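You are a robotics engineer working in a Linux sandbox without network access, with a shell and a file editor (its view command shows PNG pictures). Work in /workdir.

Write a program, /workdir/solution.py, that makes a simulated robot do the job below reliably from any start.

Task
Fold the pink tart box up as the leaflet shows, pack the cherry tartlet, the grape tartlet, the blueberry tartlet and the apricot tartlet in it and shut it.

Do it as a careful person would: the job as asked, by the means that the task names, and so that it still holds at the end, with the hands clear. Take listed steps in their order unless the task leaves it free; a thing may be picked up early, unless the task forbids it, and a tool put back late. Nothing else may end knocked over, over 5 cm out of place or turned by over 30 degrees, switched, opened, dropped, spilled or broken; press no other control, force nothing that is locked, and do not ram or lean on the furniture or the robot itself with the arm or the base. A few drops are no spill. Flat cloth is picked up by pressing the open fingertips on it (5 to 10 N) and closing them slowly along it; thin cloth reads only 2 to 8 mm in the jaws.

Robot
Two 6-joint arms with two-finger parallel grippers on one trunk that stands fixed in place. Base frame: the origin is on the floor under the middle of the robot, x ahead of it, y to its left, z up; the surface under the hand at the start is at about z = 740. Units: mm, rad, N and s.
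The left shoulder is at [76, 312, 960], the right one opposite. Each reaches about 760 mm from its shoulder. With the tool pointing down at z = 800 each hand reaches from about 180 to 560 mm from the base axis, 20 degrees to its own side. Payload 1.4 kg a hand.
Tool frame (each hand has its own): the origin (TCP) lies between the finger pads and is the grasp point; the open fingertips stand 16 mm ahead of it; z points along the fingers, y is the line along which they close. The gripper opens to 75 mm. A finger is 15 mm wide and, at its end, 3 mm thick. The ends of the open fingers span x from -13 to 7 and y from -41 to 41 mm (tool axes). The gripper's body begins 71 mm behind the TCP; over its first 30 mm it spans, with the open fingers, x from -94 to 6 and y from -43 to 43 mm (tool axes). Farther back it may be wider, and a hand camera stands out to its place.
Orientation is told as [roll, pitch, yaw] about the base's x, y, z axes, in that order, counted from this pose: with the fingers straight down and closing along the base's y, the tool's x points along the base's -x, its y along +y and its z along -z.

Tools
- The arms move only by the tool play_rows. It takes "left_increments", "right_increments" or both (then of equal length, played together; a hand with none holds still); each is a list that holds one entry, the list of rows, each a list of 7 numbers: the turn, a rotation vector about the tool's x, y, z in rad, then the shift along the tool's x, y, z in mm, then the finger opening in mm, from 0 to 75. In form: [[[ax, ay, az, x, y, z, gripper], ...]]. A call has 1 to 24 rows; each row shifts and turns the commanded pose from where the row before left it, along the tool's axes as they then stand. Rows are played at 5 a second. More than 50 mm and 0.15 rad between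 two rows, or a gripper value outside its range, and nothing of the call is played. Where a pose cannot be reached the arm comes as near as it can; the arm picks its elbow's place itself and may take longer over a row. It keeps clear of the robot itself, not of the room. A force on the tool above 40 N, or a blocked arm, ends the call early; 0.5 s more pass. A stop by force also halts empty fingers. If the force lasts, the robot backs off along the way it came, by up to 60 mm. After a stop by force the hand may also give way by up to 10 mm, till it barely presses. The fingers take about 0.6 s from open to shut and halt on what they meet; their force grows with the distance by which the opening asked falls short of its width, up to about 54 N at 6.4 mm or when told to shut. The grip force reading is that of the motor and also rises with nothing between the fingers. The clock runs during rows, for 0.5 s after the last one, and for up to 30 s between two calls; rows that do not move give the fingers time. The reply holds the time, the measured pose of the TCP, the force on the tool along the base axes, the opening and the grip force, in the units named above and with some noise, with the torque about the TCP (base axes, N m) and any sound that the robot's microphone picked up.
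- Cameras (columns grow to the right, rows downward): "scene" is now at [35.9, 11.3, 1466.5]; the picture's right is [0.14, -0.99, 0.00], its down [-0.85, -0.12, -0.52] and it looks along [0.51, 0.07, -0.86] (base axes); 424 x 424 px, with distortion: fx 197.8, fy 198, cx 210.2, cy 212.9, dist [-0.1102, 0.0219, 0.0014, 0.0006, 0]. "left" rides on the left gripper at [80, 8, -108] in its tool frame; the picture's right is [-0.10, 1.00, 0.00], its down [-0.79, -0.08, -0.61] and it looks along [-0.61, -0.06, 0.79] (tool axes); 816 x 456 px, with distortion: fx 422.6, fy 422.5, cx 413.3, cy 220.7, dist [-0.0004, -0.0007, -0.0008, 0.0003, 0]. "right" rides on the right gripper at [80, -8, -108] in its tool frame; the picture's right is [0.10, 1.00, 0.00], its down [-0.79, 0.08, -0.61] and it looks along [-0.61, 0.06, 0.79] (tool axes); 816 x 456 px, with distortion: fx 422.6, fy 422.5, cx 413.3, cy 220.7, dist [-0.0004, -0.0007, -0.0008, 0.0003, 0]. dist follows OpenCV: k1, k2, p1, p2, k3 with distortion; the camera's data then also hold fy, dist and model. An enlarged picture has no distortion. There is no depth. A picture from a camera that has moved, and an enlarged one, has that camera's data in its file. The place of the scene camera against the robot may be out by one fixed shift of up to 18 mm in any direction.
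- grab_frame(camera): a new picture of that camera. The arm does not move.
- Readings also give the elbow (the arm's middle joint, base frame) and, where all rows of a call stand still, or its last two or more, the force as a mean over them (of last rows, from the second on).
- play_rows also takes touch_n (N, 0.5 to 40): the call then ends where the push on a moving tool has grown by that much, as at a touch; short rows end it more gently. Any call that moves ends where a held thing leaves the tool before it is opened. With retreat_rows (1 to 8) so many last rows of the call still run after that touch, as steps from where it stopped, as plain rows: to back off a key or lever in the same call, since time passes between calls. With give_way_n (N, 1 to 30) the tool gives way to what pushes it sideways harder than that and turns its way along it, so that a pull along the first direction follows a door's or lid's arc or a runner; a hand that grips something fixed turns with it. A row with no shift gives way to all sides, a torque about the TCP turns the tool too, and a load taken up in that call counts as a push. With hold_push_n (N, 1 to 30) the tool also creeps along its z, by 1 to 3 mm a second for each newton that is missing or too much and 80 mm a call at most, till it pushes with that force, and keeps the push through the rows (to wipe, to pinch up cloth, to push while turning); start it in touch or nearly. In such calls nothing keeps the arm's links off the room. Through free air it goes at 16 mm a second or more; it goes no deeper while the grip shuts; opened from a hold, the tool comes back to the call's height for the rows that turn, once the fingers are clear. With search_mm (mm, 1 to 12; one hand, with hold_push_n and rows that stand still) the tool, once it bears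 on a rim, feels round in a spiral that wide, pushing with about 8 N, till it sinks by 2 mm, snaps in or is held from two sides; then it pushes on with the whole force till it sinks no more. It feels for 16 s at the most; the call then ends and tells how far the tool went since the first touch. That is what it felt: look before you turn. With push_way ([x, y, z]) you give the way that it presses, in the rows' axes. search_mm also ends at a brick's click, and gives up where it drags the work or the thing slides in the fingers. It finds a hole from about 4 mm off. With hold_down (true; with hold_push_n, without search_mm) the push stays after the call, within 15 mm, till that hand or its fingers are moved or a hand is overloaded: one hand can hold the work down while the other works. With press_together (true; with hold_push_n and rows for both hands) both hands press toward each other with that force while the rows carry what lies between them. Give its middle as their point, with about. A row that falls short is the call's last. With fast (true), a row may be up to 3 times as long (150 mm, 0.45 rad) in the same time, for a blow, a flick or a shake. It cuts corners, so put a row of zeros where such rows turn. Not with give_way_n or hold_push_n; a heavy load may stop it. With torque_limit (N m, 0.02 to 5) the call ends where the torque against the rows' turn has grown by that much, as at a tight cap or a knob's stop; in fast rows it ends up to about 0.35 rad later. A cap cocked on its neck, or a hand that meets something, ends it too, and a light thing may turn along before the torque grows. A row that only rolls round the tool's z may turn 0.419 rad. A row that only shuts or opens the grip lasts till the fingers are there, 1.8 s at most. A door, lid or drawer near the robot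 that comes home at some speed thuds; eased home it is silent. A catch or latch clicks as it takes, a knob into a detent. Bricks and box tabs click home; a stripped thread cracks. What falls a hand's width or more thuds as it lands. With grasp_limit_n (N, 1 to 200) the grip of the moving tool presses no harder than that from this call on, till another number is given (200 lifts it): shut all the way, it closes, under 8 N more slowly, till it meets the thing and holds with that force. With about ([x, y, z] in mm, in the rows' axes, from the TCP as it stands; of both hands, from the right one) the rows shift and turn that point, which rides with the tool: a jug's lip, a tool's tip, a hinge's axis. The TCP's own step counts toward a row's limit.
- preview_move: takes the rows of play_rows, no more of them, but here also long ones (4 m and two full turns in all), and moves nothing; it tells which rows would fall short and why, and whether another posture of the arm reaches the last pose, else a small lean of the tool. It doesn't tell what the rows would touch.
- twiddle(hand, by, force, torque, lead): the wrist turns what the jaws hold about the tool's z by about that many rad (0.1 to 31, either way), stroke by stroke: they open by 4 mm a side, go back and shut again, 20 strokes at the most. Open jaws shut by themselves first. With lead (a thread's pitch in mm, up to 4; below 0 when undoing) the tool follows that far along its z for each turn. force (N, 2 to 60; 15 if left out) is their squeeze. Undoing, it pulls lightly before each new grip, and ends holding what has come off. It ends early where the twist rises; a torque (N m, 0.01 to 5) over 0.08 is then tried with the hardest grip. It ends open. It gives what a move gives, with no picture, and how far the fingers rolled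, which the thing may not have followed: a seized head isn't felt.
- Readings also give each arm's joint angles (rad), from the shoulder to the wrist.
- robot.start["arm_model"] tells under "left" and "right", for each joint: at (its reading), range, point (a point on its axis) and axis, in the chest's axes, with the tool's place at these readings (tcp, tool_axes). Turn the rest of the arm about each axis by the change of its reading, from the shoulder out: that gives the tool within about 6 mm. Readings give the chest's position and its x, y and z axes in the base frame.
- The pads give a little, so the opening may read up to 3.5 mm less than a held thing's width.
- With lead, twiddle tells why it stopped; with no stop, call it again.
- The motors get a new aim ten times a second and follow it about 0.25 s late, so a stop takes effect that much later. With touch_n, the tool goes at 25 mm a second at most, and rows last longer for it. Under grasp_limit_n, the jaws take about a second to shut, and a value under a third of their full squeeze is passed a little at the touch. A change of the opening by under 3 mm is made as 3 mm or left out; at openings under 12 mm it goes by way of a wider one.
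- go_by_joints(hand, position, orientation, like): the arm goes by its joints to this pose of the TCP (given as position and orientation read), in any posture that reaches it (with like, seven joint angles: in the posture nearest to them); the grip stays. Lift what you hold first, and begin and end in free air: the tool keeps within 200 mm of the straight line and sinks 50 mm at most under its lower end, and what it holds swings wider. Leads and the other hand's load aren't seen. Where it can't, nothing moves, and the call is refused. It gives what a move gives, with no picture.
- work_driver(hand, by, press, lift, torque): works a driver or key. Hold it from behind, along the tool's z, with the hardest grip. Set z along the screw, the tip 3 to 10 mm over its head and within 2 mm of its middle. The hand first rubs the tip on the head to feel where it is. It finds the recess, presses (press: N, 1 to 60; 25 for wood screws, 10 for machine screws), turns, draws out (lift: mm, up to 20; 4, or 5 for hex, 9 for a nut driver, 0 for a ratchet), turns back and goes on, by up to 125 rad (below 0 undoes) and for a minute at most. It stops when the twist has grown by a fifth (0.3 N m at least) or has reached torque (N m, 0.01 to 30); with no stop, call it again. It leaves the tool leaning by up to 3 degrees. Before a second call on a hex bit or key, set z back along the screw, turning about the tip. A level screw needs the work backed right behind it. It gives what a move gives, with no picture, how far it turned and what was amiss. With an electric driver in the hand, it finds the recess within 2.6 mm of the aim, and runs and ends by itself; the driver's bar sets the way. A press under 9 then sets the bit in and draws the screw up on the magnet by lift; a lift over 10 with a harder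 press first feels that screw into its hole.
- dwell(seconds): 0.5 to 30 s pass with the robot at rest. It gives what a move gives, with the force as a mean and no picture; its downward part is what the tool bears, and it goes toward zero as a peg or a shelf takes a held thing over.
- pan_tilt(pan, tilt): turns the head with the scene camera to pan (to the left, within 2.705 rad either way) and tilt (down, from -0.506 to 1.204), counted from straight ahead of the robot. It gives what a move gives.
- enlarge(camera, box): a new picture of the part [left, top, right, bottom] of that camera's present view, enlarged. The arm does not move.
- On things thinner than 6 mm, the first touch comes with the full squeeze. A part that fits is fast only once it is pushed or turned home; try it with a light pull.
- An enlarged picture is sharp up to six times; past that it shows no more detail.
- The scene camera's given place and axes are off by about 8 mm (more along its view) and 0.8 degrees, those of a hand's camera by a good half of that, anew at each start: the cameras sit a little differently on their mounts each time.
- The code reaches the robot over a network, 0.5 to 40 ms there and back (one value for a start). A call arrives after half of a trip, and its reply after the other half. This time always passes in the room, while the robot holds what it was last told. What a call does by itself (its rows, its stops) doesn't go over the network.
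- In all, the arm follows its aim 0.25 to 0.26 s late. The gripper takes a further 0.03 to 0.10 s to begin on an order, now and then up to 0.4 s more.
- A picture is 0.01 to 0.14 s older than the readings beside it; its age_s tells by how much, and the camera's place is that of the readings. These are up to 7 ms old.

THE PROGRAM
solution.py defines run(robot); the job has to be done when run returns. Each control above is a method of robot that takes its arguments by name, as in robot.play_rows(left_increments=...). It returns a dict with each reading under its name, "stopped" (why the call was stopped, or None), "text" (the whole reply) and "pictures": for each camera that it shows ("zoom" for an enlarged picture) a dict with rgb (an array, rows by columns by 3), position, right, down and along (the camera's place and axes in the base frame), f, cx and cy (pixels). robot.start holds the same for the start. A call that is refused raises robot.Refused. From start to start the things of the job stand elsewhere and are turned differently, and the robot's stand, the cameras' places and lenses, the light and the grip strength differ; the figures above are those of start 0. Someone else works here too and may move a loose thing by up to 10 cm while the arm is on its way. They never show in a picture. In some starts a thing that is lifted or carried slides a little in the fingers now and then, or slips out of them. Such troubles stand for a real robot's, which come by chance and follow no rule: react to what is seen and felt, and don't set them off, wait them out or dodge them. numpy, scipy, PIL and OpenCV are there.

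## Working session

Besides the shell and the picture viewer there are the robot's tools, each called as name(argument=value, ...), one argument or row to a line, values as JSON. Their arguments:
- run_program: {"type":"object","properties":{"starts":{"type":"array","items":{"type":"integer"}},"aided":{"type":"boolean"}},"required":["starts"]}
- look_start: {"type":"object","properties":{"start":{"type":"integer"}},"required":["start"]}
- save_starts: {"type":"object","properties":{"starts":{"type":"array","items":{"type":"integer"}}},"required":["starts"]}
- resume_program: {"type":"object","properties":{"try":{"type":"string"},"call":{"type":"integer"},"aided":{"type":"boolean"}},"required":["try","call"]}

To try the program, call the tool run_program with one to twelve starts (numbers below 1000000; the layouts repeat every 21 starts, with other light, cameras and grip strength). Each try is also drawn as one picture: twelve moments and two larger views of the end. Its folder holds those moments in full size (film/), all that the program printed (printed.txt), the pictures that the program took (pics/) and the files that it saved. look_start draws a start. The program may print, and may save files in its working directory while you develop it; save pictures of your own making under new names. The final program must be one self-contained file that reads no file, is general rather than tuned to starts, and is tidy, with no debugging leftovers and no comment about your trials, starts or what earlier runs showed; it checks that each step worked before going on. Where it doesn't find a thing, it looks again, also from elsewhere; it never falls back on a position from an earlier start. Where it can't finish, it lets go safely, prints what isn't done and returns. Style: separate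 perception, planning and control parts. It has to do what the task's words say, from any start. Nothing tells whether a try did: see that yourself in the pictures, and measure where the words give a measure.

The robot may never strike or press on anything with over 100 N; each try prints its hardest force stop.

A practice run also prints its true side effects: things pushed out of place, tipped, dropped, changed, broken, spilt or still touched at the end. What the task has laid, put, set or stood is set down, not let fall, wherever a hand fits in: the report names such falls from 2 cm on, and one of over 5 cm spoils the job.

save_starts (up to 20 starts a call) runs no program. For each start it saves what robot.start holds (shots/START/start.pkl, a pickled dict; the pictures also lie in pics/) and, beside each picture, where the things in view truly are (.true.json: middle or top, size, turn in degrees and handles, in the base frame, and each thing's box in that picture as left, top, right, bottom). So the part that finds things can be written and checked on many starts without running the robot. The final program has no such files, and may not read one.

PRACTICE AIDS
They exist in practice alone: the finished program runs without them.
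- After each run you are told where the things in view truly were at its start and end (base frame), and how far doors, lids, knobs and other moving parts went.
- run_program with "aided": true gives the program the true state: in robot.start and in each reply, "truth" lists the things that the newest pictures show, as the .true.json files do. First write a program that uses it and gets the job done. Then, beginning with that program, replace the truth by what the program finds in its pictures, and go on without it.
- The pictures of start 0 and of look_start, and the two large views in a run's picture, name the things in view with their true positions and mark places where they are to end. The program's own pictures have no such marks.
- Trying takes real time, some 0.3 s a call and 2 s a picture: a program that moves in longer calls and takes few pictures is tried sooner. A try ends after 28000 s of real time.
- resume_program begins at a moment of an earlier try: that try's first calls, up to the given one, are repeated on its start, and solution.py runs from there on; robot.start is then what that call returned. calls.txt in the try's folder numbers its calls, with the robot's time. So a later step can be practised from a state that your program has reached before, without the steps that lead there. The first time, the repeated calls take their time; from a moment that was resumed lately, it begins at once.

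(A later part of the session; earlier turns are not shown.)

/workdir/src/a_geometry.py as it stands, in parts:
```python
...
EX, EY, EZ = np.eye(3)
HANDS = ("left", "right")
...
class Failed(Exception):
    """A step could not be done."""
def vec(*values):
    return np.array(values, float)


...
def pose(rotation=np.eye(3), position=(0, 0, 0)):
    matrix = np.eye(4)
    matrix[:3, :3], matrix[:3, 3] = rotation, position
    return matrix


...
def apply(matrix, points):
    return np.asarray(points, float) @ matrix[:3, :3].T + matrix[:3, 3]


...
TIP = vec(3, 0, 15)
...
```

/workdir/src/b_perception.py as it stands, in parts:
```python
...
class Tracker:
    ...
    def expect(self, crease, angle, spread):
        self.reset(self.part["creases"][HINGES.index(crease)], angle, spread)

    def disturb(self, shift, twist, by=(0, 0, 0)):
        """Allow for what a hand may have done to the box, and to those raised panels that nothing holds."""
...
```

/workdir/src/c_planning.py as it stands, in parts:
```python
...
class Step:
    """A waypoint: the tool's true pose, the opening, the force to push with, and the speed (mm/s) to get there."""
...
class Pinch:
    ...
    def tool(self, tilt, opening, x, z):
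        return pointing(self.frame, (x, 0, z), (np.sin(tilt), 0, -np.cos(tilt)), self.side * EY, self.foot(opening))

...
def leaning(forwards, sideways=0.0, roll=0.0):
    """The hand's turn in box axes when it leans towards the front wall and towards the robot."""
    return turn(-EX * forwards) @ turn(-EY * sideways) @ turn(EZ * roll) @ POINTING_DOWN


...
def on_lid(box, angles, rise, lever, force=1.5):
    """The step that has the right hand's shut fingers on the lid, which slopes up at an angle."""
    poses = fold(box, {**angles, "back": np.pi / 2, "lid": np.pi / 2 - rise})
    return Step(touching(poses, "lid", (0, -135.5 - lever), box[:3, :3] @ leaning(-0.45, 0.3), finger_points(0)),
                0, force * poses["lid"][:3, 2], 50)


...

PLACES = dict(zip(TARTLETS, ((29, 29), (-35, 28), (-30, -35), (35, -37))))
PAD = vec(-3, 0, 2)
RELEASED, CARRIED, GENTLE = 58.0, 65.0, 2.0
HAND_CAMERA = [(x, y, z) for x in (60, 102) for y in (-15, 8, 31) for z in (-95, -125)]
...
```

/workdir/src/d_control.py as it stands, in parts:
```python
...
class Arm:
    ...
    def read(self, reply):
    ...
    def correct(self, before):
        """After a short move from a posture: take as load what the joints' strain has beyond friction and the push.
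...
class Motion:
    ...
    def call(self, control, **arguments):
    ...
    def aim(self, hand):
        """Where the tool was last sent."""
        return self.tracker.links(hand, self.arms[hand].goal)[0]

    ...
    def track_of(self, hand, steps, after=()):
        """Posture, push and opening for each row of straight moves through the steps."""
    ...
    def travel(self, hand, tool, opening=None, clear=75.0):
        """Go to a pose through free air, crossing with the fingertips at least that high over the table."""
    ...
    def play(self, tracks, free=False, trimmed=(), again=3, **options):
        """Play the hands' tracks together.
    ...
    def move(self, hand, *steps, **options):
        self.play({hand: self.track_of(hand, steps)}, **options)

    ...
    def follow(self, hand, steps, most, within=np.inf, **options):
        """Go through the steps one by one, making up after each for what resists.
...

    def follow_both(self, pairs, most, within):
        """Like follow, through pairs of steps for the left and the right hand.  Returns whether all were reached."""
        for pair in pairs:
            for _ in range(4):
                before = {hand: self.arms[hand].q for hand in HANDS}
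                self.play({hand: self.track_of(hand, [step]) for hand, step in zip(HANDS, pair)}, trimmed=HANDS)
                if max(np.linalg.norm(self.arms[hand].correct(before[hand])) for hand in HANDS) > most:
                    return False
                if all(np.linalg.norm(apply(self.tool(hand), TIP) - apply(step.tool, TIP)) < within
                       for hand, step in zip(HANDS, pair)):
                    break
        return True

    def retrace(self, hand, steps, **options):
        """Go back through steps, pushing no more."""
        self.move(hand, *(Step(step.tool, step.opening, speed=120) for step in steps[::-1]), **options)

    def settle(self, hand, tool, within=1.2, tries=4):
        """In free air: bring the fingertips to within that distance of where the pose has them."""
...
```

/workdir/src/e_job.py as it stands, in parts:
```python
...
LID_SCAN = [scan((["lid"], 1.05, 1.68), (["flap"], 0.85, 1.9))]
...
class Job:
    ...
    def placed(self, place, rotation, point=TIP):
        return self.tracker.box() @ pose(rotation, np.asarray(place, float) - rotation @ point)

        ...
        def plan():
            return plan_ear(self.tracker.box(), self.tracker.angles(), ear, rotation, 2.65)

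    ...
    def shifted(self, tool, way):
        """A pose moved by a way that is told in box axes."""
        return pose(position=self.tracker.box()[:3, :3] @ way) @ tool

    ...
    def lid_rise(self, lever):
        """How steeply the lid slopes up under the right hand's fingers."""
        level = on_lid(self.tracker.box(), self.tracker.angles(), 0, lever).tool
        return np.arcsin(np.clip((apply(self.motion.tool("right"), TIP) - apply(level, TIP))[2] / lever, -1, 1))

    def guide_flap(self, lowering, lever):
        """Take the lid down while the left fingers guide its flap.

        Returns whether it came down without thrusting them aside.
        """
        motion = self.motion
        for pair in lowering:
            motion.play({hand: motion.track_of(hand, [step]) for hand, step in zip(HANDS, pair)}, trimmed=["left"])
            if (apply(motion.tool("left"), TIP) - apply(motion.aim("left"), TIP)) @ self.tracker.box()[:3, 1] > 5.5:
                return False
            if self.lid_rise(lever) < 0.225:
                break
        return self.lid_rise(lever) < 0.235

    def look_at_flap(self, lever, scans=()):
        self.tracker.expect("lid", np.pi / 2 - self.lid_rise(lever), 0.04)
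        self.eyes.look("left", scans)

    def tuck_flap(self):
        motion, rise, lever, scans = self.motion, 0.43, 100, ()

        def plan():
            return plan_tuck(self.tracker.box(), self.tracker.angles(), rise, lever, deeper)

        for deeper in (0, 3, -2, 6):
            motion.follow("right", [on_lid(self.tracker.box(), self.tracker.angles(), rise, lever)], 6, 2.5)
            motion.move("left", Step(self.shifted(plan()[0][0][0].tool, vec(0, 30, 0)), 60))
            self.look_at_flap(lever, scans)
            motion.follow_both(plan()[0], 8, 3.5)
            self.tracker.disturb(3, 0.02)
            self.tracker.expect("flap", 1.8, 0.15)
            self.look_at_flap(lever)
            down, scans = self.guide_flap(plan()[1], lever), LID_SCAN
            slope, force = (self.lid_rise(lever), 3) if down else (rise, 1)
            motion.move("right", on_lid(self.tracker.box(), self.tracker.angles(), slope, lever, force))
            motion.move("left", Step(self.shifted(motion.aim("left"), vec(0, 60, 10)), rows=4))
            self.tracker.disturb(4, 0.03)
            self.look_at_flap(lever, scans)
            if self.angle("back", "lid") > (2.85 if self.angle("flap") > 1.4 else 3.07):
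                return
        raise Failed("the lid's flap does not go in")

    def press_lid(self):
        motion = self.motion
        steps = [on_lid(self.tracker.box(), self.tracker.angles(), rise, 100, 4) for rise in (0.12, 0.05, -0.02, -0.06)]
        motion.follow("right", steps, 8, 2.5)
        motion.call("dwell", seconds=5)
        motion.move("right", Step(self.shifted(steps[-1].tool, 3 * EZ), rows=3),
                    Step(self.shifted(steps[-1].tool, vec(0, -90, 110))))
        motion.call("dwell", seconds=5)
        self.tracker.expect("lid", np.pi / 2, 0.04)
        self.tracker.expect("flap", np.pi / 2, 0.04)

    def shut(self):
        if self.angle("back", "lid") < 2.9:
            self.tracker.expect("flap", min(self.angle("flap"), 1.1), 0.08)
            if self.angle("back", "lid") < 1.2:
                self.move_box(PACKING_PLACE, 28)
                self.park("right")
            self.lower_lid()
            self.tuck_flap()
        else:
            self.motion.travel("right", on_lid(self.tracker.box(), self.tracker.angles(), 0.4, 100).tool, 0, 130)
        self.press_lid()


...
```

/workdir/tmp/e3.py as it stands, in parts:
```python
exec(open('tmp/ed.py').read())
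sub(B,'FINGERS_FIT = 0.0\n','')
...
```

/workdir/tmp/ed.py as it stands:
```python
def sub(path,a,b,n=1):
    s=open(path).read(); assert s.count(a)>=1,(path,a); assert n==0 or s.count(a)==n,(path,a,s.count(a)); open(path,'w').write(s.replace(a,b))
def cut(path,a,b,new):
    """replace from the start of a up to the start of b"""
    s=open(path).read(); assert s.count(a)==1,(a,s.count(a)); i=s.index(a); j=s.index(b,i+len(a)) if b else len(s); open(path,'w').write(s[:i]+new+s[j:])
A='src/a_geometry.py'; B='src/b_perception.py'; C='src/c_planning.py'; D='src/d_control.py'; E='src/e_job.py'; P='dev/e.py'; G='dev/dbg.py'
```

```bash
cd /workdir && sed -n 120,150p src/a_geometry.py; sed -n '/^class Pinch/,/^def /p' src/c_planning.py; sed -n 532,554p src/e_job.py
```

```text
def make_panels():
    def mirrored(half):
        return half + [(-x, y) for x, y in half[::-1]]

    panels = [
        Panel("base", None, (0, 0), (0, 0), mirrored([(81.5, -86.5), (81.5, 86.5)]), range(3)),
        Panel("front", "base", (0, 86.5), (1, 0), mirrored([(81.5, 86.5), (82.9, 92), (82.9, 136.8)]), [0, 2, 4]),
        Panel("rim", "front", (0, 135.5), (1, 0), mirrored([(78.3, 135.5), (78.3, 142.5)]), range(3)),
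        Panel("inner", "rim", (0, 142.5), (1, 0),
              mirrored([(78.3, 142.5), (75.8, 189.8), (62, 189.8), (60.5, 192.7), (29, 192.7), (27.5, 189.8)])),
        Panel("back", "base", (0, -86.5), (-1, 0), mirrored([(81.7, -86.5), (81.7, -135.5)]), [1]),
        Panel("lid", "back", (0, -135.5), (-1, 0), mirrored([(77.7, -135.5), (77.7, -298.5)]), range(3)),
        Panel("flap", "lid", (0, -298.5), (-1, 0), mirrored([(72, -298.5), (61, -340)]))]
    for side, s in (("far", 1), ("near", -1)):
        def placed(points):
            return [(s * x, y) for x, y in points]

        panels += [
            Panel(f"{side} side", "base", (s * 81.5, 0), (0, -s),
                  placed([(81.5, 84), (130.3, 84), (130.3, -84), (81.5, -84)]), [0, 2]),
            Panel(f"{side} front ear", f"{side} side", (0, 83.5), (1, 0),
                  placed([(84.6, 83.5), (84.6, 143.6), (118, 143.6), (128.4, 123.6), (128.4, 83.5)])),
            Panel(f"{side} back ear", f"{side} side", (0, -83.5), (-1, 0),
                  placed([(85, -83.5), (85, -139.4), (119, -139.4), (128.7, -119.5), (128.7, -83.5)])),
            Panel(f"{side} wing", "lid", (s * 77, 0), (0, -s),
                  placed([(77.7, -142), (85, -144), (93, -150.5), (101, -159), (109, -171), (118.3, -186.5),
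                          (118.3, -276.3), (77.7, -291.5)]))]
    return {panel.name: panel for panel in panels}


class Pinch:
    """Poses of a hand astride a crease: x runs outwards from the crease, z up from the table.

    The foot is the fingertip that stands inside the crease; a tilt raises the other one.
    """

    def __init__(self, poses, crease, along, side):
        panel = PANELS[crease]
        origin = panel.pivot * [1, 1, 0] + np.abs(panel.axis) * along
        self.frame, self.side = poses[panel.parent] @ pose(axes(EZ, cross(EZ, panel.axis)), origin), side

    def foot(self, opening):
        return TIP - self.side * EY * opening / 2

    def tool(self, tilt, opening, x, z):
        return pointing(self.frame, (x, 0, z), (np.sin(tilt), 0, -np.cos(tilt)), self.side * EY, self.foot(opening))

    def step(self, tilt, opening, x, z=3.5, press=0.0, moment=0.0, grip=None, speed=300.0, rows=1, outwards=0.0):
        """grip is the opening asked for, where that is not the one expected."""
        return Step(self.tool(tilt, opening, x, z), opening if grip is None else grip,
                    outwards * self.frame[:3, 0] - press * EZ, speed, rows,
                    self.foot(opening), -moment * self.frame[:3, 1])


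def leaning(forwards, sideways=0.0, roll=0.0):
    def raise_back(self):
        """Swing the lid and the back wall up by the far wing."""
        motion = self.motion
        self.move_box(WORK_PLACE, 28)
        self.park("right")
        self.hold("left", (-10, 15), leaning(0.5, 0.5, -0.8))
        steps = self.look_at_start(
            "right", lambda: plan_carry(self.tracker.box(), self.tracker.angles(), 1.35, 0.2), 60)
        motion.move("right", Step(steps[0].tool, 30, speed=60))
        motion.settle("right", steps[0].tool)
        motion.squeeze("right", 0, 14, 6)
        for step in steps[1:]:
            with contextlib.suppress(Failed):
                motion.follow("right", [step], 12)
        motion.call("dwell", seconds=3)
        motion.retrace("right", steps[8:])
        motion.squeeze("right", 16)
        tool = motion.aim("right")
        motion.move("right", Step(tool @ pose(position=-60 * EZ)))
        self.let_go("left")
        self.tracker.expect("back", 0.57, 0.1)

    # ---- packing ----
```

```bash
cd /workdir && sed -n 1,100p src/d_control.py; sed -n 226,289p src/d_control.py; sed -n '/^def leaning/,/^def [a-z_]*(.*/p;/^def finger_points/,/^$/p;/^TIP/p;/^def crease_moment/,/^$/p' src/c_planning.py src/a_geometry.py
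```

```text
# ======================================================================================
# Control
# ======================================================================================

STIFFNESS = vec(80, 80, 80, 10, 10, 10)
BACKLASH = vec(0.0033, 0.0012, 0.0005, 0.0015, 0.0024, 0.0022)
SLUGGISH = vec(0, 0, 0, 0.5, 0.5, 0.5)
MOST_LAG, MOST_LAG_TURN = 88.0, 0.28
ROW_TIME = 0.2
FELL_SHORT = "as far as the arm can"
RESERVE = vec(0.08, 0.08, 0.4, 0.08, 0.08, 0.08)


class Arm:
    """What is known of one arm: its readings, its commanded posture and its joints' friction."""

    def __init__(self, start, hand):
        self.hand, self.chain = hand, Chain(start, hand)
        self.ahead = vec(0.005, 0.019, 0.008, 0.012, 0.0145, 0.012)
        self.astern = -vec(0.005, 0.025, 0.018, 0.014, 0.0145, 0.012)
        self.command = self.chain.zero.copy()
        self.lead, self.push, self.trim = np.zeros((3, 6))
        self.read(start)
        self.goal, self.grip, self.unsure = self.q.copy(), min(WIDEST, self.opening), False

    def read(self, reply):
        rotation = Rotation.from_euler("xyz", reply[f"{self.hand}_orientation"]).as_matrix() @ POINTING_DOWN
        rough = vec(*reply[f"{self.hand}_joint angles"])[Chain.USED]
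        self.motors = self.chain.solve(pose(rotation, reply[f"{self.hand}_position"]), rough)[0]
        self.strain = self.command - self.motors
        self.q = self.motors - BACKLASH * self.leaning(self.strain)
        self.opening, self.grip_force = reply[f"{self.hand}_opening"], reply[f"{self.hand}_grip_force"]
        self.force = vec(*reply[f"{self.hand}_contact_force"])

    def leaning(self, strain):
        return np.clip((2 * strain - self.ahead - self.astern) / (0.7 * (self.ahead - self.astern)), -1, 1)

    def strain_for(self, q, push, trim=0.0):
        """By how much the joints must be strained to push, kept below what the robot takes for a blocked arm."""
        return (self.chain.torques(q, push[:3], TIP, push[3:]) / STIFFNESS + trim) / max(self.effort(q, push, trim), 1)

    def effort(self, q, push, trim=0.0):
        """How far the tool would lag behind its command in a push, as a share of the most that it may."""
        strain = self.chain.torques(q, push[:3], TIP, push[3:]) / STIFFNESS + trim
        lag = np.linalg.inv(self.chain.forward(q)) @ self.chain.forward(q + strain)
        return max(np.linalg.norm(lag[:3, 3]) / MOST_LAG, np.linalg.norm(turn_of(lag[:3, :3])) / MOST_LAG_TURN)

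    def command_for(self, goal, push, following):
        """The posture to command so that the arm, trailing by its friction, comes to the goal and pushes."""
        self.lead = np.clip(self.lead + 6 * (goal - self.goal), self.astern, self.ahead)
        self.goal, self.push = goal, push
        goal = goal + SLUGGISH * (following - goal)
        return goal + self.lead + BACKLASH * self.leaning(self.lead) + self.strain_for(goal, push, self.trim)

    def halt(self, command):
        """Take note that a call was cut short at this commanded posture."""
        self.command, self.goal = command.copy(), self.q.copy()
        self.lead, self.push, self.trim = np.zeros((3, 6))

    def correct(self, before):
        """After a short move from a posture: take as load what the joints' strain has beyond friction and the push.

        Returns the force of that load.
        """
        spare = self.strain - self.strain_for(self.goal, self.push)
        moved = self.q - before
        lead = np.clip(spare - self.trim, self.astern, self.ahead)
        lead += 0.7 * (np.where(moved > 0, self.ahead, self.astern) - lead) * (np.abs(moved) > 0.002)
        self.trim = spare - lead
        self.lead, self.goal = np.clip(lead + 4 * (self.goal - self.q), self.astern, self.ahead), self.q.copy()
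        levers = np.array([self.chain.torques(self.q, axis) for axis in np.eye(3)]).T
        return np.linalg.lstsq(levers / np.sqrt(STIFFNESS)[:, None], self.trim * np.sqrt(STIFFNESS), rcond=None)[0]

    def learn_friction(self, moved):
        """After a move in free air, in which each joint last went by moved."""
        for bound, going in ((self.ahead, moved > 0.008), (self.astern, moved < -0.008)):
            going &= np.abs(self.strain - bound) < 0.015
            bound[going] += 0.2 * (self.strain - bound)[going]
        self.ahead, self.astern = np.maximum(self.ahead, 0.002), np.minimum(self.astern, -0.002)

    def rows_to(self, command, opening, pieces):
        """Rows for play_rows that take the commanded pose to that of the given posture."""
        before, after, rows = self.chain.forward(self.command), self.chain.forward(command), []
        rotation = turn_of(before[:3, :3].T @ after[:3, :3]) / pieces
        shift = (after[:3, 3] - before[:3, 3]) / pieces
        for k in range(pieces):
            along_tool = shift @ before[:3, :3] @ turn(k * rotation)
            rows.append([*rotation.tolist(), *along_tool.tolist(), float(np.clip(opening, 0, WIDEST))])
        self.command, self.grip = command, opening
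        return rows

    def pieces_to(self, command):
        step = np.linalg.inv(self.chain.forward(self.command)) @ self.chain.forward(command)
        return int(max(np.linalg.norm(step[:3, 3]) / 48, np.linalg.norm(turn_of(step[:3, :3])) / 0.145)) + 1


class Motion:
    """Moves both arms through true poses."""
    def play(self, tracks, free=False, trimmed=(), again=3, **options):
        """Play the hands' tracks together.

        free tells that they touch nothing; trimmed hands go on making up for their load.
        The robot stops when card slides out from between the jaws: then the rest is played, that many times.
        """
        length = max(len(track) for track in tracks.values())
        rows = {hand: [] for hand in tracks}
        moved = {hand: np.zeros(6) for hand in tracks}
        commands, places = [], []
        for k in range(length):
            due = {}
            for hand, track in tracks.items():
                arm = self.arms[hand]
                q, push, opening = track[min(k, len(track) - 1)]
                if k < len(track):
                    moved[hand] = q - arm.goal
                if hand not in trimmed:
                    arm.trim = arm.trim * (1 - 1 / max(min(length, 3) - k, 1))
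                command = arm.command_for(q, push, track[min(k + 1, len(track) - 1)][0])
                due[hand] = np.clip(command, arm.chain.low + 0.02, arm.chain.high - 0.02), opening
            pieces = max(self.arms[hand].pieces_to(due[hand][0]) for hand in due)
            for hand in due:
                rows[hand] += self.arms[hand].rows_to(*due[hand], pieces)
            commands += [{hand: due[hand][0] for hand in due}] * pieces
            places += [k] * pieces
        for first in range(0, len(commands), 24):
            increments = {f"{hand}_increments": [rows[hand][first:first + 24]] for hand in rows}
            reply = self.call("play_rows", **increments, **options)
            why = reply["stopped"] or next((reply[key] for key in reply if FELL_SHORT in key), None)
            if why:
                number = re.search(r"row (\d+)", why)
                row = min(first + (int(number.group(1)) if number else 24), len(commands)) - 1
                for hand in rows:
                    self.arms[hand].halt(self.arms[hand].motors if reply["stopped"] else commands[row][hand])
                for hand in set(HANDS) - set(rows) if reply["stopped"] else ():
                    self.press_again(hand)
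                if "left the tool" not in why or not again:
                    raise Failed(f"a move was cut short ({why})")
                rest = {hand: track[min(places[row], len(track) - 1):] for hand, track in tracks.items()}
                return self.play(rest, again=again - 1, **options)
        if free:
            for hand in tracks:
                self.arms[hand].learn_friction(moved[hand])

    def press_again(self, hand):
        """A stop takes the push from an idle arm too: give it back."""
        arm = self.arms[hand]
        track = [(arm.goal, share * arm.push, arm.grip) for share in (0.5, 1, 1)]
        arm.halt(arm.motors)
        if track[-1][1].any():
            self.play({hand: track})

    def move(self, hand, *steps, **options):
        self.play({hand: self.track_of(hand, steps)}, **options)

    def squeeze(self, hand, opening, force=200, rows=3):
        """Work the jaws alone."""
        self.arms[hand].grip = opening
        increments = {f"{hand}_increments": [[[0.0] * 6 + [opening]] * rows]}
        if self.call("play_rows", **increments, grasp_limit_n=force)["stopped"]:
            for either in HANDS:
                self.press_again(either)

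def crease_moment(crease, bend, rest):
    """N m that hold a crease at a bend."""
    length = np.linalg.norm(PANELS[crease].outline[0] - PANELS[crease].outline[-1])
    return CREASE_STRENGTH * length * np.clip((bend - rest) / (bend_for(rest) - rest), 0, 1)

def leaning(forwards, sideways=0.0, roll=0.0):
    """The hand's turn in box axes when it leans towards the front wall and towards the robot."""
    return turn(-EX * forwards) @ turn(-EY * sideways) @ turn(EZ * roll) @ POINTING_DOWN


def finger_points(opening, sides=(1, -1)):
def finger_points(opening, sides=(1, -1)):
    """Points along the edges of the fingers."""
    z = np.arange(-62, 15.1, 1.0)
    back = np.interp(z, (-62, -35, 0, 12.3, 15), (-60, -42.2, -19.3, -8.7, -7))
    thick = np.interp(z, (-62, -10, 15), (27, 6.4, 2.2))
    return np.vstack([np.c_[x + 0 * z, side * (opening / 2 + y + 0 * z), z]
                      for side in sides for x in (6.5, back) for y in (0, thick)])

TIP = vec(3, 0, 15)
```

```bash
cd /workdir && cat dev/e.py | head -90; grep -l "stopped\|STOP" runs/092_*/out.txt; grep -h -i "stop" runs/092_start16[1]/out.txt runs/092_start18[23]/out.txt | cut -c1-220
```

```text
def exp(J,n):
    tasks=J.tasks()
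    for k in range(getattr(J,'stage',0),len(tasks)):
        J.R.verbose=k>0; J.carry_out(*tasks[k]); J.stage=k+1; mark(J,tasks[k][0])
        if k==STOP: raise Failed('stop')
STOP=99
runs/092_start161/out.txt
runs/092_start182/out.txt
runs/092_start183/out.txt
Folding the near side: a move was cut short (stopped in row 2 (right hand): the force on the tool passed its limit at 40 N (the readings are from after the stop); the commanded pose is now the measured one).
Folding the near side: a move was cut short (stopped in row 2 (right hand): the force on the tool passed its limit at 40 N (the readings are from after the stop); the commanded pose is now the measured one).
Folding the near side: a move was cut short (stopped in row 10 (right hand): the force on the tool passed its limit at 40 N (the readings are from after the stop); the commanded pose is now the measured one).
```

```bash
cd /workdir && for r in 161 182 183; do grep -B7 -A3 "cut short" runs/092_start$r/out.txt | cut -c1-170; echo; done; sed -n '/def load\|def mark\|def run/,/^$/p' dev/dbg.py | head -70
```

```text
  look#45 r 0.97 141 err(1,-4,-1) 
#46 prise r[-73 -3 4][-138 -2 1] e[-2 -3 1] F[5 1 19] g66/0 | 
#47 prise r[-78 -0 4][-131 -0 2] e[-4 -0 1] F[-5 -1 26] g53/15 | (392,-181,1)y1 
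#48 prise r[-86 -1 4][-130 -0 1] e[-2 -1 1] F[1 -0 18] g45/7 | (392,-181,1)y2 
#49 prise r[-83 2 6][-119 2 32] e[3 2 2] F[-6 -1 25] g44/16 | NS=38 
#51 press_again l[-4 168 2] e[-4 -0 -1] F[2 -2 16] g0/42 | (392,-181,2)y1 NS=12 
#51 leave r[-85 0 8][-130 1 42] e[0 0 -0] F[-0 -0 0] g56/0 | 
Folding the near side: a move was cut short (stopped in row 2 (right hand): the force on the tool passed its limit at 40 N (the readings are from after the stop); the com
#52 get_clear r[-71 3 82][-135 2 121] e[4 2 -3] F[4 2 -0] g75/0 | 
  look#55 r 0.96 163 err(1,-5,0) NS=12/12 score
#56 tilt_up r[-62 -0 4][-137 -0 3] e[-3 -0 1] F[-5 -1 20] g75/0 | (392,-181,1)y1 

  look#45 r 0.96 133 err(1,-4,0) 
#46 prise r[-73 -3 4][-138 -3 1] e[-2 -3 1] F[5 1 18] g66/0 | 
#47 prise r[-79 -1 3][-131 -0 1] e[-4 -1 0] F[-5 -1 26] g52/17 | (391,-178,1)y1 
#48 prise r[-87 0 4][-131 0 1] e[-3 0 0] F[2 0 17] g44/6 | 
#49 prise r[-83 2 6][-119 2 31] e[4 2 2] F[-5 -2 25] g43/16 | NS=38 
#51 press_again l[-7 166 1] e[-7 -2 -2] F[-0 -0 16] g0/42 | (391,-178,2)y1 NS=13 
#51 leave r[-84 1 7][-127 2 38] e[2 1 -2] F[-0 -0 2] g52/0 | 
Folding the near side: a move was cut short (stopped in row 2 (right hand): the force on the tool passed its limit at 40 N (the readings are from after the stop); the com
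#52 get_clear r[-65 5 80][-128 3 116] e[9 2 -5] F[4 3 -1] g72/0 | 
  look#55 r 0.98 163 err(2,-4,1) NS=12/13 score
#56 tilt_up r[-60 -1 4][-135 -1 2] e[-1 -1 1] F[-3 -1 19] g75/0 | (391,-178,1)y1 

#57 prise r[-82 -1 4][-118 -1 31] e[2 -1 0] F[-4 -1 24] g45/15 | NS=39 
#58 leave r[-87 1 73][-162 1 73] e[1 1 3] F[2 2 0] g75/0 | (384,-193,2)y1 NS=11 
  look#60 r 0.95 159 err(5,5,0) NS=12/11 score
#61 tilt_up r[-57 1 4][-132 1 1] e[2 1 -0] F[-2 -0 16] g75/0 | (384,-193,1)y1 
#62 tilt_up r[-57 1 3][-130 0 1] e[1 0 -0] F[-4 1 21] g73/6 | 
#64 press_again l[-1 167 2] e[-1 -1 -1] F[-2 1 18] g0/40 | (389,-193,2)y2 NS=30 
#64 tilt_up r[-65 -0 7][-109 -0 41] e[0 0 -0] F[-1 0 1] g55/0 | 
Folding the near side: a move was cut short (stopped in row 10 (right hand): the force on the tool passed its limit at 40 N (the readings are from after the stop); the co
#65 get_clear r[-49 3 84][-114 1 121] e[5 2 -2] F[4 2 -0] g75/0 | 
  look#68 r 0.98 106 err(4,5,1) NS=31/30 score
#69 tilt_up r[-54 -0 4][-129 -1 2] e[-0 -0 1] F[-4 -1 21] g75/0 | (389,-193,1)y2 

def mark(J,tag=''):
    R=J.R; pickle.dump(dict(state_of(J),n=R.n,truth=R.truth,clock=R.clock),open(f'cp{R.n}.pkl','wb')); print(f'== CP {R.n} t={R.clock:.0f} {tag} | {R.tr(True)}')
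def resumed(J):
    """load the checkpoint that belongs to this moment"""
    import glob
    R=J.R
    if R.clock<1: return None
    for f in sorted(glob.glob('/workdir/runs/*/cp*.pkl'),reverse=True):
        s=pickle.load(open(f,'rb'))
        if abs(s['clock']-R.clock)<1.5 and abs(s['arms']['right']['opening']-R.start['right_opening'])<2 and np.abs(np.array(R.start['right_joint angles'])[Chain.USED]-s['arms']['right']['motors']).max()<0.012:
            restore(J,s); R.n=s['n']; R.truth={**s['truth'],**R.truth}; print('resumed',f); return s['n']
    raise SystemExit('no checkpoint '+str((R.clock,R.start['right_opening'],R.start['right_joint angles'])))
def instrument(J,R):
    J.R=R; M,E,T=J.motion,J.eyes,J.tracker; play,fit=M.play,E.fit; dry=type(R.r).__name__=='Fake'
    def dplay(tracks,free=False,**k):
        if dry: [R.r.low(T.links(h,q)[0],op,min(M.arms[h].chain.margin(q),q[2]-0.3)) for h in tracks for q,_,op in tracks[h]]
        try: play(tracks,free,**k)
        finally:
            t=R.tr()
            if (not free and R.verbose) or ('=' in t):
                o=f'#{R.n} {caller()}'
                for h in tracks:
                    a=M.arms[h]; Bi=np.linalg.inv(T.box()); to=Bi@M.tool(h); w=a.opening
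                    tips=sorted((apply(to,TIP+s*EY*w/2) for s in (1,-1)),key=lambda p:np.linalg.norm(p[:2]-[0,-100]))
                    f=lambda v:'['+' '.join(f'{x:.0f}' for x in v)+']'
                    o+=f" {h[0]}"+(f(tips[0])+f(tips[1]) if w>8 else f(apply(to,TIP)))+f" e{f(apply(to,TIP)-apply(Bi@M.aim(h),TIP))} F{f(a.force)} g{w:.0f}/{R.last.get(h+'_grip_force',0):.0f}"
                print(o,'|',t)
    def dfit(cam,source,scans=()):
        K=[k for s in scans for k in s[0]]
        if dry:
            for k in K*(source!='head'): T.expect(k,DRY(k,T.angles()[k]),0.01)
            return 1
        pickle.dump(dict(state_of(J),cam=dict(cam.__dict__,rgb=cv2.imencode('.png',cam.rgb)[1]),source=source,scans=scans,truth={k:R.ang(k) for k in TN},box=R.truth.get('pink tart box')),open(f'look{R.n:04d}.pkl','wb'))
        OUT.clear(); r=fit(cam,source,scans); overlay(T,E,cam,source,f'o{R.n:04d}_{source}'); b=T.get('box'); tb=R.truth.get('pink tart box'); o=max(OUT); sh=o[1]/max(o[2],1),o[1],1+any(x[3] for x in OUT)
        if tb and sh[0]>0.85 and sh[1]>60: J.gauge=b[[0,1,5]]-vec(*tb['centre'][:2],np.radians(tb['yaw']%360-180))
        bad=' '.join(f'{ab(k)}={np.degrees(v):.0f}/{R.ang(k):.0f}'+'!'*bool(abs(np.degrees(v)-R.ang(k))>6) for k,v in T.angles().items() if k in K or abs(np.degrees(v)-R.ang(k))>4)
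        e=f"err({b[0]-tb['centre'][0]:.0f},{b[1]-tb['centre'][1]:.0f},{np.degrees(b[5])-(tb['yaw']%360-180):.0f})" if tb else f'est({b[0]:.0f},{b[1]:.0f},{np.degrees(b[5]):.0f})'
        print(f'  look#{R.n} {source[0]} {sh[0]:.2f} {sh[1]}{"c"*(sh[2]-1)} {e} {bad}'+(' score' if scans else ''))
        return r
    OUT=[]; ex=T.explain
    def dex(*a):
        f,s=ex(*a); OUT.append((2*f-s-10*a[-1],f,s,a[-1])); return f,s
    T.explain=dex
    def after(obj,name,say):
        f=getattr(obj,name)
        def g(*a,**k):
            r=f(*a,**k); t=say(r,*a)
            if t: print(t)
            return r
        setattr(obj,name,g)
    mv=J.move_tartlet
    def dmv(kind,*a): J.kind=kind; return mv(kind,*a)
    J.move_tartlet=dmv
    after(M,'squeeze',lambda r,h,o,f=0,*a:caller2()=='seat_tabs' and f"squeeze {f} {M.arms[h].opening} {M.arms[h].grip_force} {R.tr()}")
    after(J,'choose_grasp',lambda r,k,g:f"  grasp {k} {r and np.round(r,2)}")
    after(J,'take_tartlet',lambda r,k,*a:r and f"  held {M.arms['left'].opening} {M.arms['left'].grip_force} {R.tart(k)}")
    after(J,'lower_to',lambda r,*a:E.carrying and '  down '+R.tart(J.kind))
    after(J,'set_down_tartlet',lambda r,*a:'  set '+R.tart(J.kind))
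    after(J,'guide_flap',lambda r,l,lever:f"slope {J.lid_rise(lever):.3f} {r}")
    st=E.see_tartlets
    def dst(source,middle,span,with_box=False):
        if dry: return {k:getattr(J,'put',{}).get(k,vec(*R.truth[k+' tartlet']['centre'][:2],771)) for k in TARTLETS}
        f=st(source,middle,span,with_box)
        print(f'  tarts#{R.n} {source[0]}',*(f"{k[0]}{p.round().astype(int)}e{(p-R.truth.get(k+' tartlet',dict(centre=p))['centre']-9*EZ).round().astype(int)}" for k,p in f.items()))
        return f
    E.see_tartlets=dst
    if dry:
        sd=J.set_down_tartlet
        def dsd(goal,*a):
            J.put={**getattr(J,'put',{}),J.kind:goal()}; sd(goal,*a)
```

```bash
cd /workdir && grep -n "follow_both" src/*.py && cp -r src bak/src_092 && cat > tmp/p1.py <<'E'
exec(open('tmp/ed.py').read())
cut(D,'    def follow_both(self','    def retrace(','''    def follow_both(self, pairs, most, within):
        """Like follow, through pairs of steps for the left and the right hand; the extra force is kept to the most."""
        for pair in pairs:
            for _ in range(4):
                before = {hand: self.arms[hand].q for hand in HANDS}
                self.play({hand: self.track_of(hand, [step]) for hand, step in zip(HANDS, pair)}, trimmed=HANDS)
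                for hand, arm in self.arms.items():
                    load = np.linalg.norm(arm.correct(before[hand]))
                    arm.trim *= most / max(load, most)
                if all(np.linalg.norm(apply(self.tool(hand), TIP) - apply(step.tool, TIP)) < within
                       for hand, step in zip(HANDS, pair)):
                    break

''')
sub(E,'''    def guide_flap(self, lowering, lever):
        """Take the lid down while the left fingers guide its flap.

        Returns whether it came down without thrusting them aside.
''','''    def guide_flap(self, lowering, lever, leeway):
        """Take the lid down while the left fingers guide its flap.

        Returns whether it came down without thrusting them aside by more than the leeway.
''')
sub(E,'''            if (apply(motion.tool("left"), TIP) - apply(motion.aim("left"), TIP)) @ self.tracker.box()[:3, 1] > 5.5:
''','''            if (apply(motion.tool("left"), TIP) - apply(motion.aim("left"), TIP)) @ self.tracker.box()[:3, 1] > leeway:
''')
sub(E,'for deeper in (0, 3, -2, 6):','for deeper in (0, 3, 5, -2):')
sub(E,'self.guide_flap(plan()[1], lever), LID_SCAN','self.guide_flap(plan()[1], lever, 5.5 + max(deeper, 0)), LID_SCAN')
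sub(E,'return self.lid_rise(lever) < 0.235','return self.lid_rise(lever) < 0.26')
cut(E,'    def press_lid(self):','    def shut(self):','''    def nudge_flap(self):
        """Push in a flap that stands on the front wall, while the right hand presses on the lid and so holds the box."""
        motion = self.motion
        motion.move("right", on_lid(self.tracker.box(), self.tracker.angles(), self.lid_rise(100) - 0.03, 100, 5))
        motion.travel("left", self.placed((0, 150, 90), leaning(0.95)), 0)
        self.tracker.disturb(4, 0.03)
        self.look_at_flap(100)
        start, *steps = plan_nudge(self.tracker.box())
        motion.move("left", start)
        motion.settle("left", start.tool, 2)
        blocked = self.lid_rise(100)
        for step in steps:
            if not motion.follow("left", [step], 10) or self.lid_rise(100) < blocked - 0.04:
                break
        motion.move("left", Step(self.placed((0, 150, 90), leaning(0.95)), rows=4))
        self.tracker.disturb(4, 0.03)
        self.look_at_flap(100)

    def press_lid(self):
        motion = self.motion
        for nudges in range(3):
            if nudges:
                self.nudge_flap()
            box, angles = self.tracker.box(), self.tracker.angles()
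            steps = [on_lid(box, angles, rise, 100, 4) for rise in (0.12, 0.05, -0.02, -0.06)]
            motion.follow("right", steps, 8, 2.5)
            if self.lid_rise(100) < 0.15:
                break
        else:
            raise Failed("the lid does not go down")
        motion.call("dwell", seconds=5)
        motion.move("right", Step(self.shifted(steps[-1].tool, 3 * EZ), rows=3),
                    Step(self.shifted(steps[-1].tool, vec(0, -90, 110))))
        motion.call("dwell", seconds=5)
        self.tracker.expect("lid", np.pi / 2, 0.04)
        self.tracker.expect("flap", np.pi / 2, 0.04)

''')
sub(C,'''

PLACES = dict(''','''

def plan_nudge(box):
    """Steps in which the shut fingertips pass just above the front wall, into the box."""
    rotation = box[:3, :3] @ leaning(0.95)
    return [Step(pose(rotation, apply(box, (0, y, 60)) - rotation @ TIP), 0, -3 * (y < 80) * box[:3, 1], 40)
            for y in (98, 86, 79, 75, 72, 69, 66)]


PLACES = dict(''')
sub(G,'''lambda r,l,lever:f"slope''','''lambda r,l,lever,*a:f"slope''')
E
python3 tmp/p1.py; sed -n '/    def placed/,/^$/p;/    def travel/,/^$/p;/    def rise_of/,/^$/p;/    def swing_of/,/^$/p' src/e_job.py src/d_control.py; sed -n '/^class Step/,/^$/p' src/c_planning.py; cat mk.sh; sed -n '/^def run/,$p' dev/dbg.py
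```

```text
src/d_control.py:306:    def follow_both(self, pairs, most, within):
src/e_job.py:810:            motion.follow_both(plan()[0], 8, 3.5)
    def placed(self, place, rotation, point=TIP):
        return self.tracker.box() @ pose(rotation, np.asarray(place, float) - rotation @ point)

    def swing_of(self, hand, q, opening=None, after=()):
        """The track of a move by the joints, easing off at its end."""
        chain, (first, _, grip) = self.arms[hand].chain, self.end_of(hand, after)
        way = np.linalg.norm(chain.forward(q)[:3, 3] - chain.forward(first)[:3, 3])
        count = int(max(way / 32, np.abs(q - first).max() / 0.11)) + 2
        shares = 1 - (1 - np.arange(1, count + 1) / count) ** 1.3
        opening = grip if opening is None else opening
        return [*after, *((first + share * (q - first), np.zeros(6), opening) for share in shares)]

    def rise_of(self, hand, q, heights):
        """Postures with the fingertips that far above their place at q; the hand turns where a joint runs out."""
        chain, tool, postures = self.arms[hand].chain, self.tracker.links(hand, q)[0], []
        for tip in apply(tool, TIP) + np.outer(heights, EZ):
            for _ in range(6):
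                q = self.tracker.solve(hand, pose(tool[:3, :3], tip - tool[:3, :3] @ TIP), q)[0]
                q = np.clip(q, chain.low + RESERVE, chain.high - 0.08)
                tool = self.tracker.links(hand, q)[0]
            postures.append(q)
        return postures

    def travel(self, hand, tool, opening=None, clear=75.0):
        """Go to a pose through free air, crossing with the fingertips at least that high over the table."""
        def rise(q):
            place = self.tracker.links(hand, q)[0]
            lacking = TABLE + clear - min(apply(place, TIP + s * EY * WIDEST / 2)[2] for s in (1, -1))
            return self.rise_of(hand, q, np.linspace(0, lacking, int(lacking / 18) + 2)[1:]) if lacking > 4 else []

class Step:
    """A waypoint: the tool's true pose, the opening, the force to push with, and the speed (mm/s) to get there."""

#!/bin/bash
cd /workdir; cat src/[a-z]_*.py dev/dbg.py dev/e.py > solution.py; python3 solution.py; date
def run(robot):
    np.set_printoptions(precision=2,suppress=True,linewidth=200)
    R=Log(robot); J=Job(R); instrument(J,R)
    try: exp(J,resumed(J))
    except Failed as e:
        print('FAILED',e,[f.name+':'+str(f.lineno) for f in traceback.extract_tb(e.__traceback__)][1:]); 
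        if type(robot).__name__=='Fake': raise
    finally: pickle.dump(R.log,open('log.pkl','wb')); print('END',R.n,R.clock,R.tr(True))
```

```bash
cd /workdir && cat >> dev/e.py <<'E'
FORCE=-7
_plan_tuck=plan_tuck
COUNT=[0]
def plan_tuck(box,angles,rise,lever,deeper):
    return _plan_tuck(box,angles,rise,lever,deeper if deeper or not FORCE else FORCE)
E
cat dev/dry.py | head -60; ./mk.sh && timeout 550 python3 dev/dry.py 5 | tail -8
```

```text
"""Kinematic dry run of solution.py: python3 dev/dry.py START"""
import sys,os,json,pickle,runpy,numpy as np
from scipy.spatial.transform import Rotation
def truth_of(n):
    t=json.load(open(f'/workdir/shots/{n}/pics/000_scene.true.json'))
    return t if isinstance(t,list) else [v for v in t.values() if isinstance(v,list)][0]
class Fake:
    class Refused(Exception): pass
    dry=True
    def __init__(s,n,G):
        s.G=G; s.start=pickle.load(open(f'/workdir/shots/{n}/start.pkl','rb')); s.start['truth']=truth_of(n); s.start['truth']+=[dict(name=v,now=0.) for v in ('pink tart box '+x for x in G['TN'].values()) if v not in [t['name'] for t in s.start['truth']]]
        s.ch={h:G['Chain'](s.start,h) for h in G['HANDS']}; s.q={h:c.zero.copy() for h,c in s.ch.items()}
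        s.cmd={h:s.ch[h].forward(s.q[h]) for h in s.q}; s.op={h:75. for h in s.q}; s.qc=dict(s.q); s.t=0
    def reply(s):
        r=dict(s.start); r['clock']=s.t
        for h in s.q:
            T=s.ch[h].forward(s.q[h]); r[h+'_position']=T[:3,3].tolist(); r[h+'_orientation']=Rotation.from_matrix(T[:3,:3]@s.G['POINTING_DOWN']).as_euler('xyz').tolist()
            r[h+'_joint angles']=np.insert(s.q[h],2,0).tolist(); r[h+'_opening']=s.op[h]; r[h+'_grip_force']=4.
        r['pictures']=dict(r['pictures'],zoom=r['pictures']['scene']); r['stopped']=None; r['heard']='click'
        return r
    lim=200
    def play_rows(s,**k):
        s.lim=k.get('grasp_limit_n',s.lim)
        for h in s.q:
            rows=k.get(h+'_increments')
            if rows:
                assert 1<=len(rows[0])<=24
                for row in rows[0]:
                    assert np.linalg.norm(row[:3])<=0.15 and np.linalg.norm(row[3:6])<=50 and 0<=row[6]<=75,row
                    s.cmd[h]=s.cmd[h]@s.G['pose'](s.G['turn'](row[:3]),row[3:6]); s.qc[h]=s.ch[h].solve(s.cmd[h],np.maximum(s.qc[h],[-9,-9,0.3,-9,-9,-9]))[0]; s.q[h]=np.clip(s.q[h],s.qc[h]-[0.005,0.019,0.008,0.012,0.0145,0.012],s.qc[h]+[0.005,0.025,0.018,0.014,0.0145,0.012]); s.op[h]=max(row[6],{20:40,2:47.5}.get(s.lim,0))
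                n=len(rows[0])
        s.t+=0.5+0.2*n
        return s.reply()
    def low(s,tool,op,mg):
        G=s.G
        if 'pts' not in s.__dict__: s.pts=np.vstack([[(x,y,z) for x in np.linspace(-94,6,5) for y in (-43,43) for z in range(-131,-70,10)],[(x,y,z) for x in (60,102) for y in (-31,31) for z in (-95,-125)]]); s.lows={}
        P=G['apply'](tool,np.vstack([s.pts,G['finger_points'](op)[::4]])); import traceback
        who=[f.name for f in traceback.extract_stack()]; who='/'.join(w for w in who[who.index('exp')+1:-2] if w not in('move','follow','<listcomp>'))
        s.__dict__.setdefault('tk',{}); s.tk[who]=min(s.tk.get(who,999),G['apply'](tool,G['HAND_HULL'])[:,0].min())
        s.__dict__.setdefault('mg',{}); s.mg[who]=min(s.mg.get(who,9),mg)
        for lim in (0,40):
            z=P[P[:,1]>lim,2].min(initial=999)-740; s.lows[who,lim]=min(s.lows.get((who,lim),999),z)
    def go_by_joints(s,hand,position,orientation,like):
        s.qc[hand]=s.q[hand]=np.delete(like,2); s.cmd[hand]=s.ch[hand].forward(s.q[hand]); s.t+=3; return s.reply()
    def __getattr__(s,n): return lambda **k: s.reply()
if __name__=='__main__':
    os.makedirs('/workdir/tmp/dry',exist_ok=True); os.chdir('/workdir/tmp/dry')
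    G=runpy.run_path('/workdir/solution.py')
    for n in sys.argv[1:]:
        if os.path.exists('out.txt'): os.remove('out.txt')
        F=Fake(int(n),G); b=[t for t in F.start['truth'] if t['name']=='pink tart box'][0]['centre']; G['run'].__globals__['find_box']=lambda *c:([397,-188,0],1)
        try: G['run'](F); print(n,'ok',round(F.t),'s; lowest over y>0/35:',*(f'{k[0]} {v:.0f}/{F.lows[k[0],40]:.0f}' for k,v in F.lows.items() if k[1]==0 and v<45),'\n margins',*(f'{k} {v:.2f}' for k,v in F.mg.items() if v<0.15),'\n trunk',*(f'{k} {v:.0f}' for k,v in F.tk.items() if v<165 and 'pack' in k)); os.system("grep -E 'grasp|Packing|Moving' out.txt")
        except G['Failed'] as e:
            import traceback; print(n,'FAILED',e,[f.lineno for f in traceback.extract_tb(e.__traceback__)], traceback.extract_tb(e.__traceback__)[2].line[:150])
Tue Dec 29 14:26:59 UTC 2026
  grasp cherry [ 0.24 -0.29 -1.45]
  grasp grape [ 0.08 -0.53 -0.65]
  grasp blueberry [ 0.4  -0.44 -1.76]
  grasp apricot [ 0.48 -0.63 -0.77]
5 ok 674 s; lowest over y>0/35: carry_out/attempt/raise_sides/hold/travel 32/54 carry_out/attempt/raise_sides/hold 26/58 carry_out/attempt/raise_sides/let_go -57/-36 carry_out/attempt/raise_front 19/38 carry_out/attempt/lock_front/roll_front 38/43 carry_out/attempt/pack_all/pack/dmv/move_tartlet/g/take_tartlet/g/lower_to 16/16 carry_out/attempt/pack_all/pack/dmv/move_tartlet/dsd/g/set_down_tartlet/carry_tartlet 24/24 carry_out/attempt/shut/lower_lid/clamp_box 25/25 carry_out/attempt/shut/lower_lid/unclamp_box 13/13 
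 margins carry_out/attempt/pack_all/move_box 0.13 carry_out/attempt/pack_all/move_box/leave_side 0.13 
 trunk carry_out/attempt/pack_all/move_box/grip_side/travel 122 carry_out/attempt/pack_all/move_box/travel 162 carry_out/attempt/pack_all/park/travel 114 carry_out/attempt/pack_all/pack/dmv/move_tartlet/g/take_tartlet/travel 138
```

resume_program(
  try="092_start185",
  call=585,
  aided=true,
)

```text
start 185: the program ran to its end; ended at 1080 s after 105 calls; force stops 0; side effects: none; picture: runs/093_start185/film.png
truly, at the start (base frame, mm): pink tart box middle [460.0, -191.0, 742.0], turned 180.0 degrees; cherry tartlet middle [458.0, 164.0, 762.0], turned 94.0 degrees; pink tart box inside top [460.0, -193.0, 743.0], turned 180.0 degrees; grape tartlet middle [452.0, 249.0, 762.0], turned 117.0 degrees; blueberry tartlet middle [358.0, 157.0, 762.0], turned 140.0 degrees; apricot tartlet middle [352.0, 242.0, 762.0], turned 163.0 degrees; pastry board middle [405.0, 203.0, 746.0], turned 94.0 degrees; pink tart box right front ear middle [354.0, -79.0, 741.0], turned to 0.0 degrees (shut 90.0, open 0.0); pink tart box right side middle [354.0, -191.0, 742.0], turned to -0.0 degrees (shut 90.0, open 0.0); pink tart box front wall middle [460.0, -80.0, 741.0], turned to 0.0 degrees (shut 90.0, open 0.0); pink tart box wall top middle [460.0, -52.0, 741.0], turned to -0.0 degrees (shut 90.0, open 0.0); pink tart box inner wall middle [460.0, -25.0, 741.0], turned to -0.0 degrees (shut 90.0, open 0.0); pink tart box right back ear middle [354.0, -302.0, 742.0], turned to -0.0 degrees (shut 90.0, open 0.0); pink tart box back wall middle [460.0, -303.0, 742.0], turned to -0.0 degrees (shut 90.0, open 0.0); pink tart box left front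 ear middle [566.0, -79.0, 741.0], turned to 0.0 degrees (shut 90.0, open 0.0); pink tart box left side middle [566.0, -192.0, 742.0], turned to -0.0 degrees (shut 90.0, open 0.0)
truly, at the end (base frame, mm): pink tart box middle [386.0, -143.0, 741.0], turned 178.0 degrees; pink tart box inside top [386.0, -144.0, 743.0], turned 178.0 degrees; pink tart box right back ear middle [329.0, -224.0, 766.0], turned to 89.5 degrees (shut 90.0, open 0.0); pink tart box back wall middle [382.0, -230.0, 766.0], turned to 87.7 degrees (shut 90.0, open 0.0); pastry board middle [405.0, 203.0, 746.0], turned 94.0 degrees; pink tart box right lid wing middle [311.0, -144.0, 768.0], turned to 94.9 degrees (shut 90.0, open 0.0); pink tart box right side middle [305.0, -139.0, 766.0], turned to 90.3 degrees (shut 90.0, open 0.0); pink tart box lid middle [386.0, -150.0, 787.0], turned to 94.6 degrees (shut 90.0, open 0.0); pink tart box left lid wing middle [463.0, -151.0, 768.0], turned to 90.4 degrees (shut 90.0, open 0.0); pink tart box left side middle [468.0, -146.0, 766.0], turned to 89.6 degrees (shut 90.0, open 0.0); pink tart box right front ear middle [338.0, -57.0, 766.0], turned to 89.6 degrees (shut 90.0, open 0.0); pink tart box wall top middle [390.0, -59.0, 790.0], turned to 90.7 degrees (shut 90.0, open 0.0); pink tart box lid flap middle [389.0, -68.0, 764.0], turned to 85.1 degrees (shut 90.0, open 0.0); pink tart box inner wall middle [389.0, -63.0, 766.0], turned to 88.5 degrees (shut 90.0, open 0.0)
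truly, parts that move: pink tart box right front ear turns from 90 (shut) to 0 (open) degrees: 0 at the start, -78.9 to 154.5 on the way, 89.6 at the end; pink tart box right side turns from 90 (shut) to 0 (open) degrees: -0 at the start, -0 to 161.4 on the way, 90.3 at the end; pink tart box front wall turns from 90 (shut) to 0 (open) degrees: 0 at the start, 0 to 91.2 on the way, 89.4 at the end; pink tart box wall top turns from 90 (shut) to 0 (open) degrees: -0 at the start, -0.2 to 98.3 on the way, 90.7 at the end; pink tart box inner wall turns from 90 (shut) to 0 (open) degrees: -0 at the start, -0 to 110.4 on the way, 88.5 at the end; pink tart box right back ear turns from 90 (shut) to 0 (open) degrees: -0 at the start, -78.9 to 151.5 on the way, 89.5 at the end; pink tart box back wall turns from 90 (shut) to 0 (open) degrees: -0 at the start, -0.7 to 90.6 on the way, 87.7 at the end; pink tart box left front ear turns from 90 (shut) to 0 (open) degrees: 0 at the start, -18 to 157.4 on the way, 89.6 at the end
```

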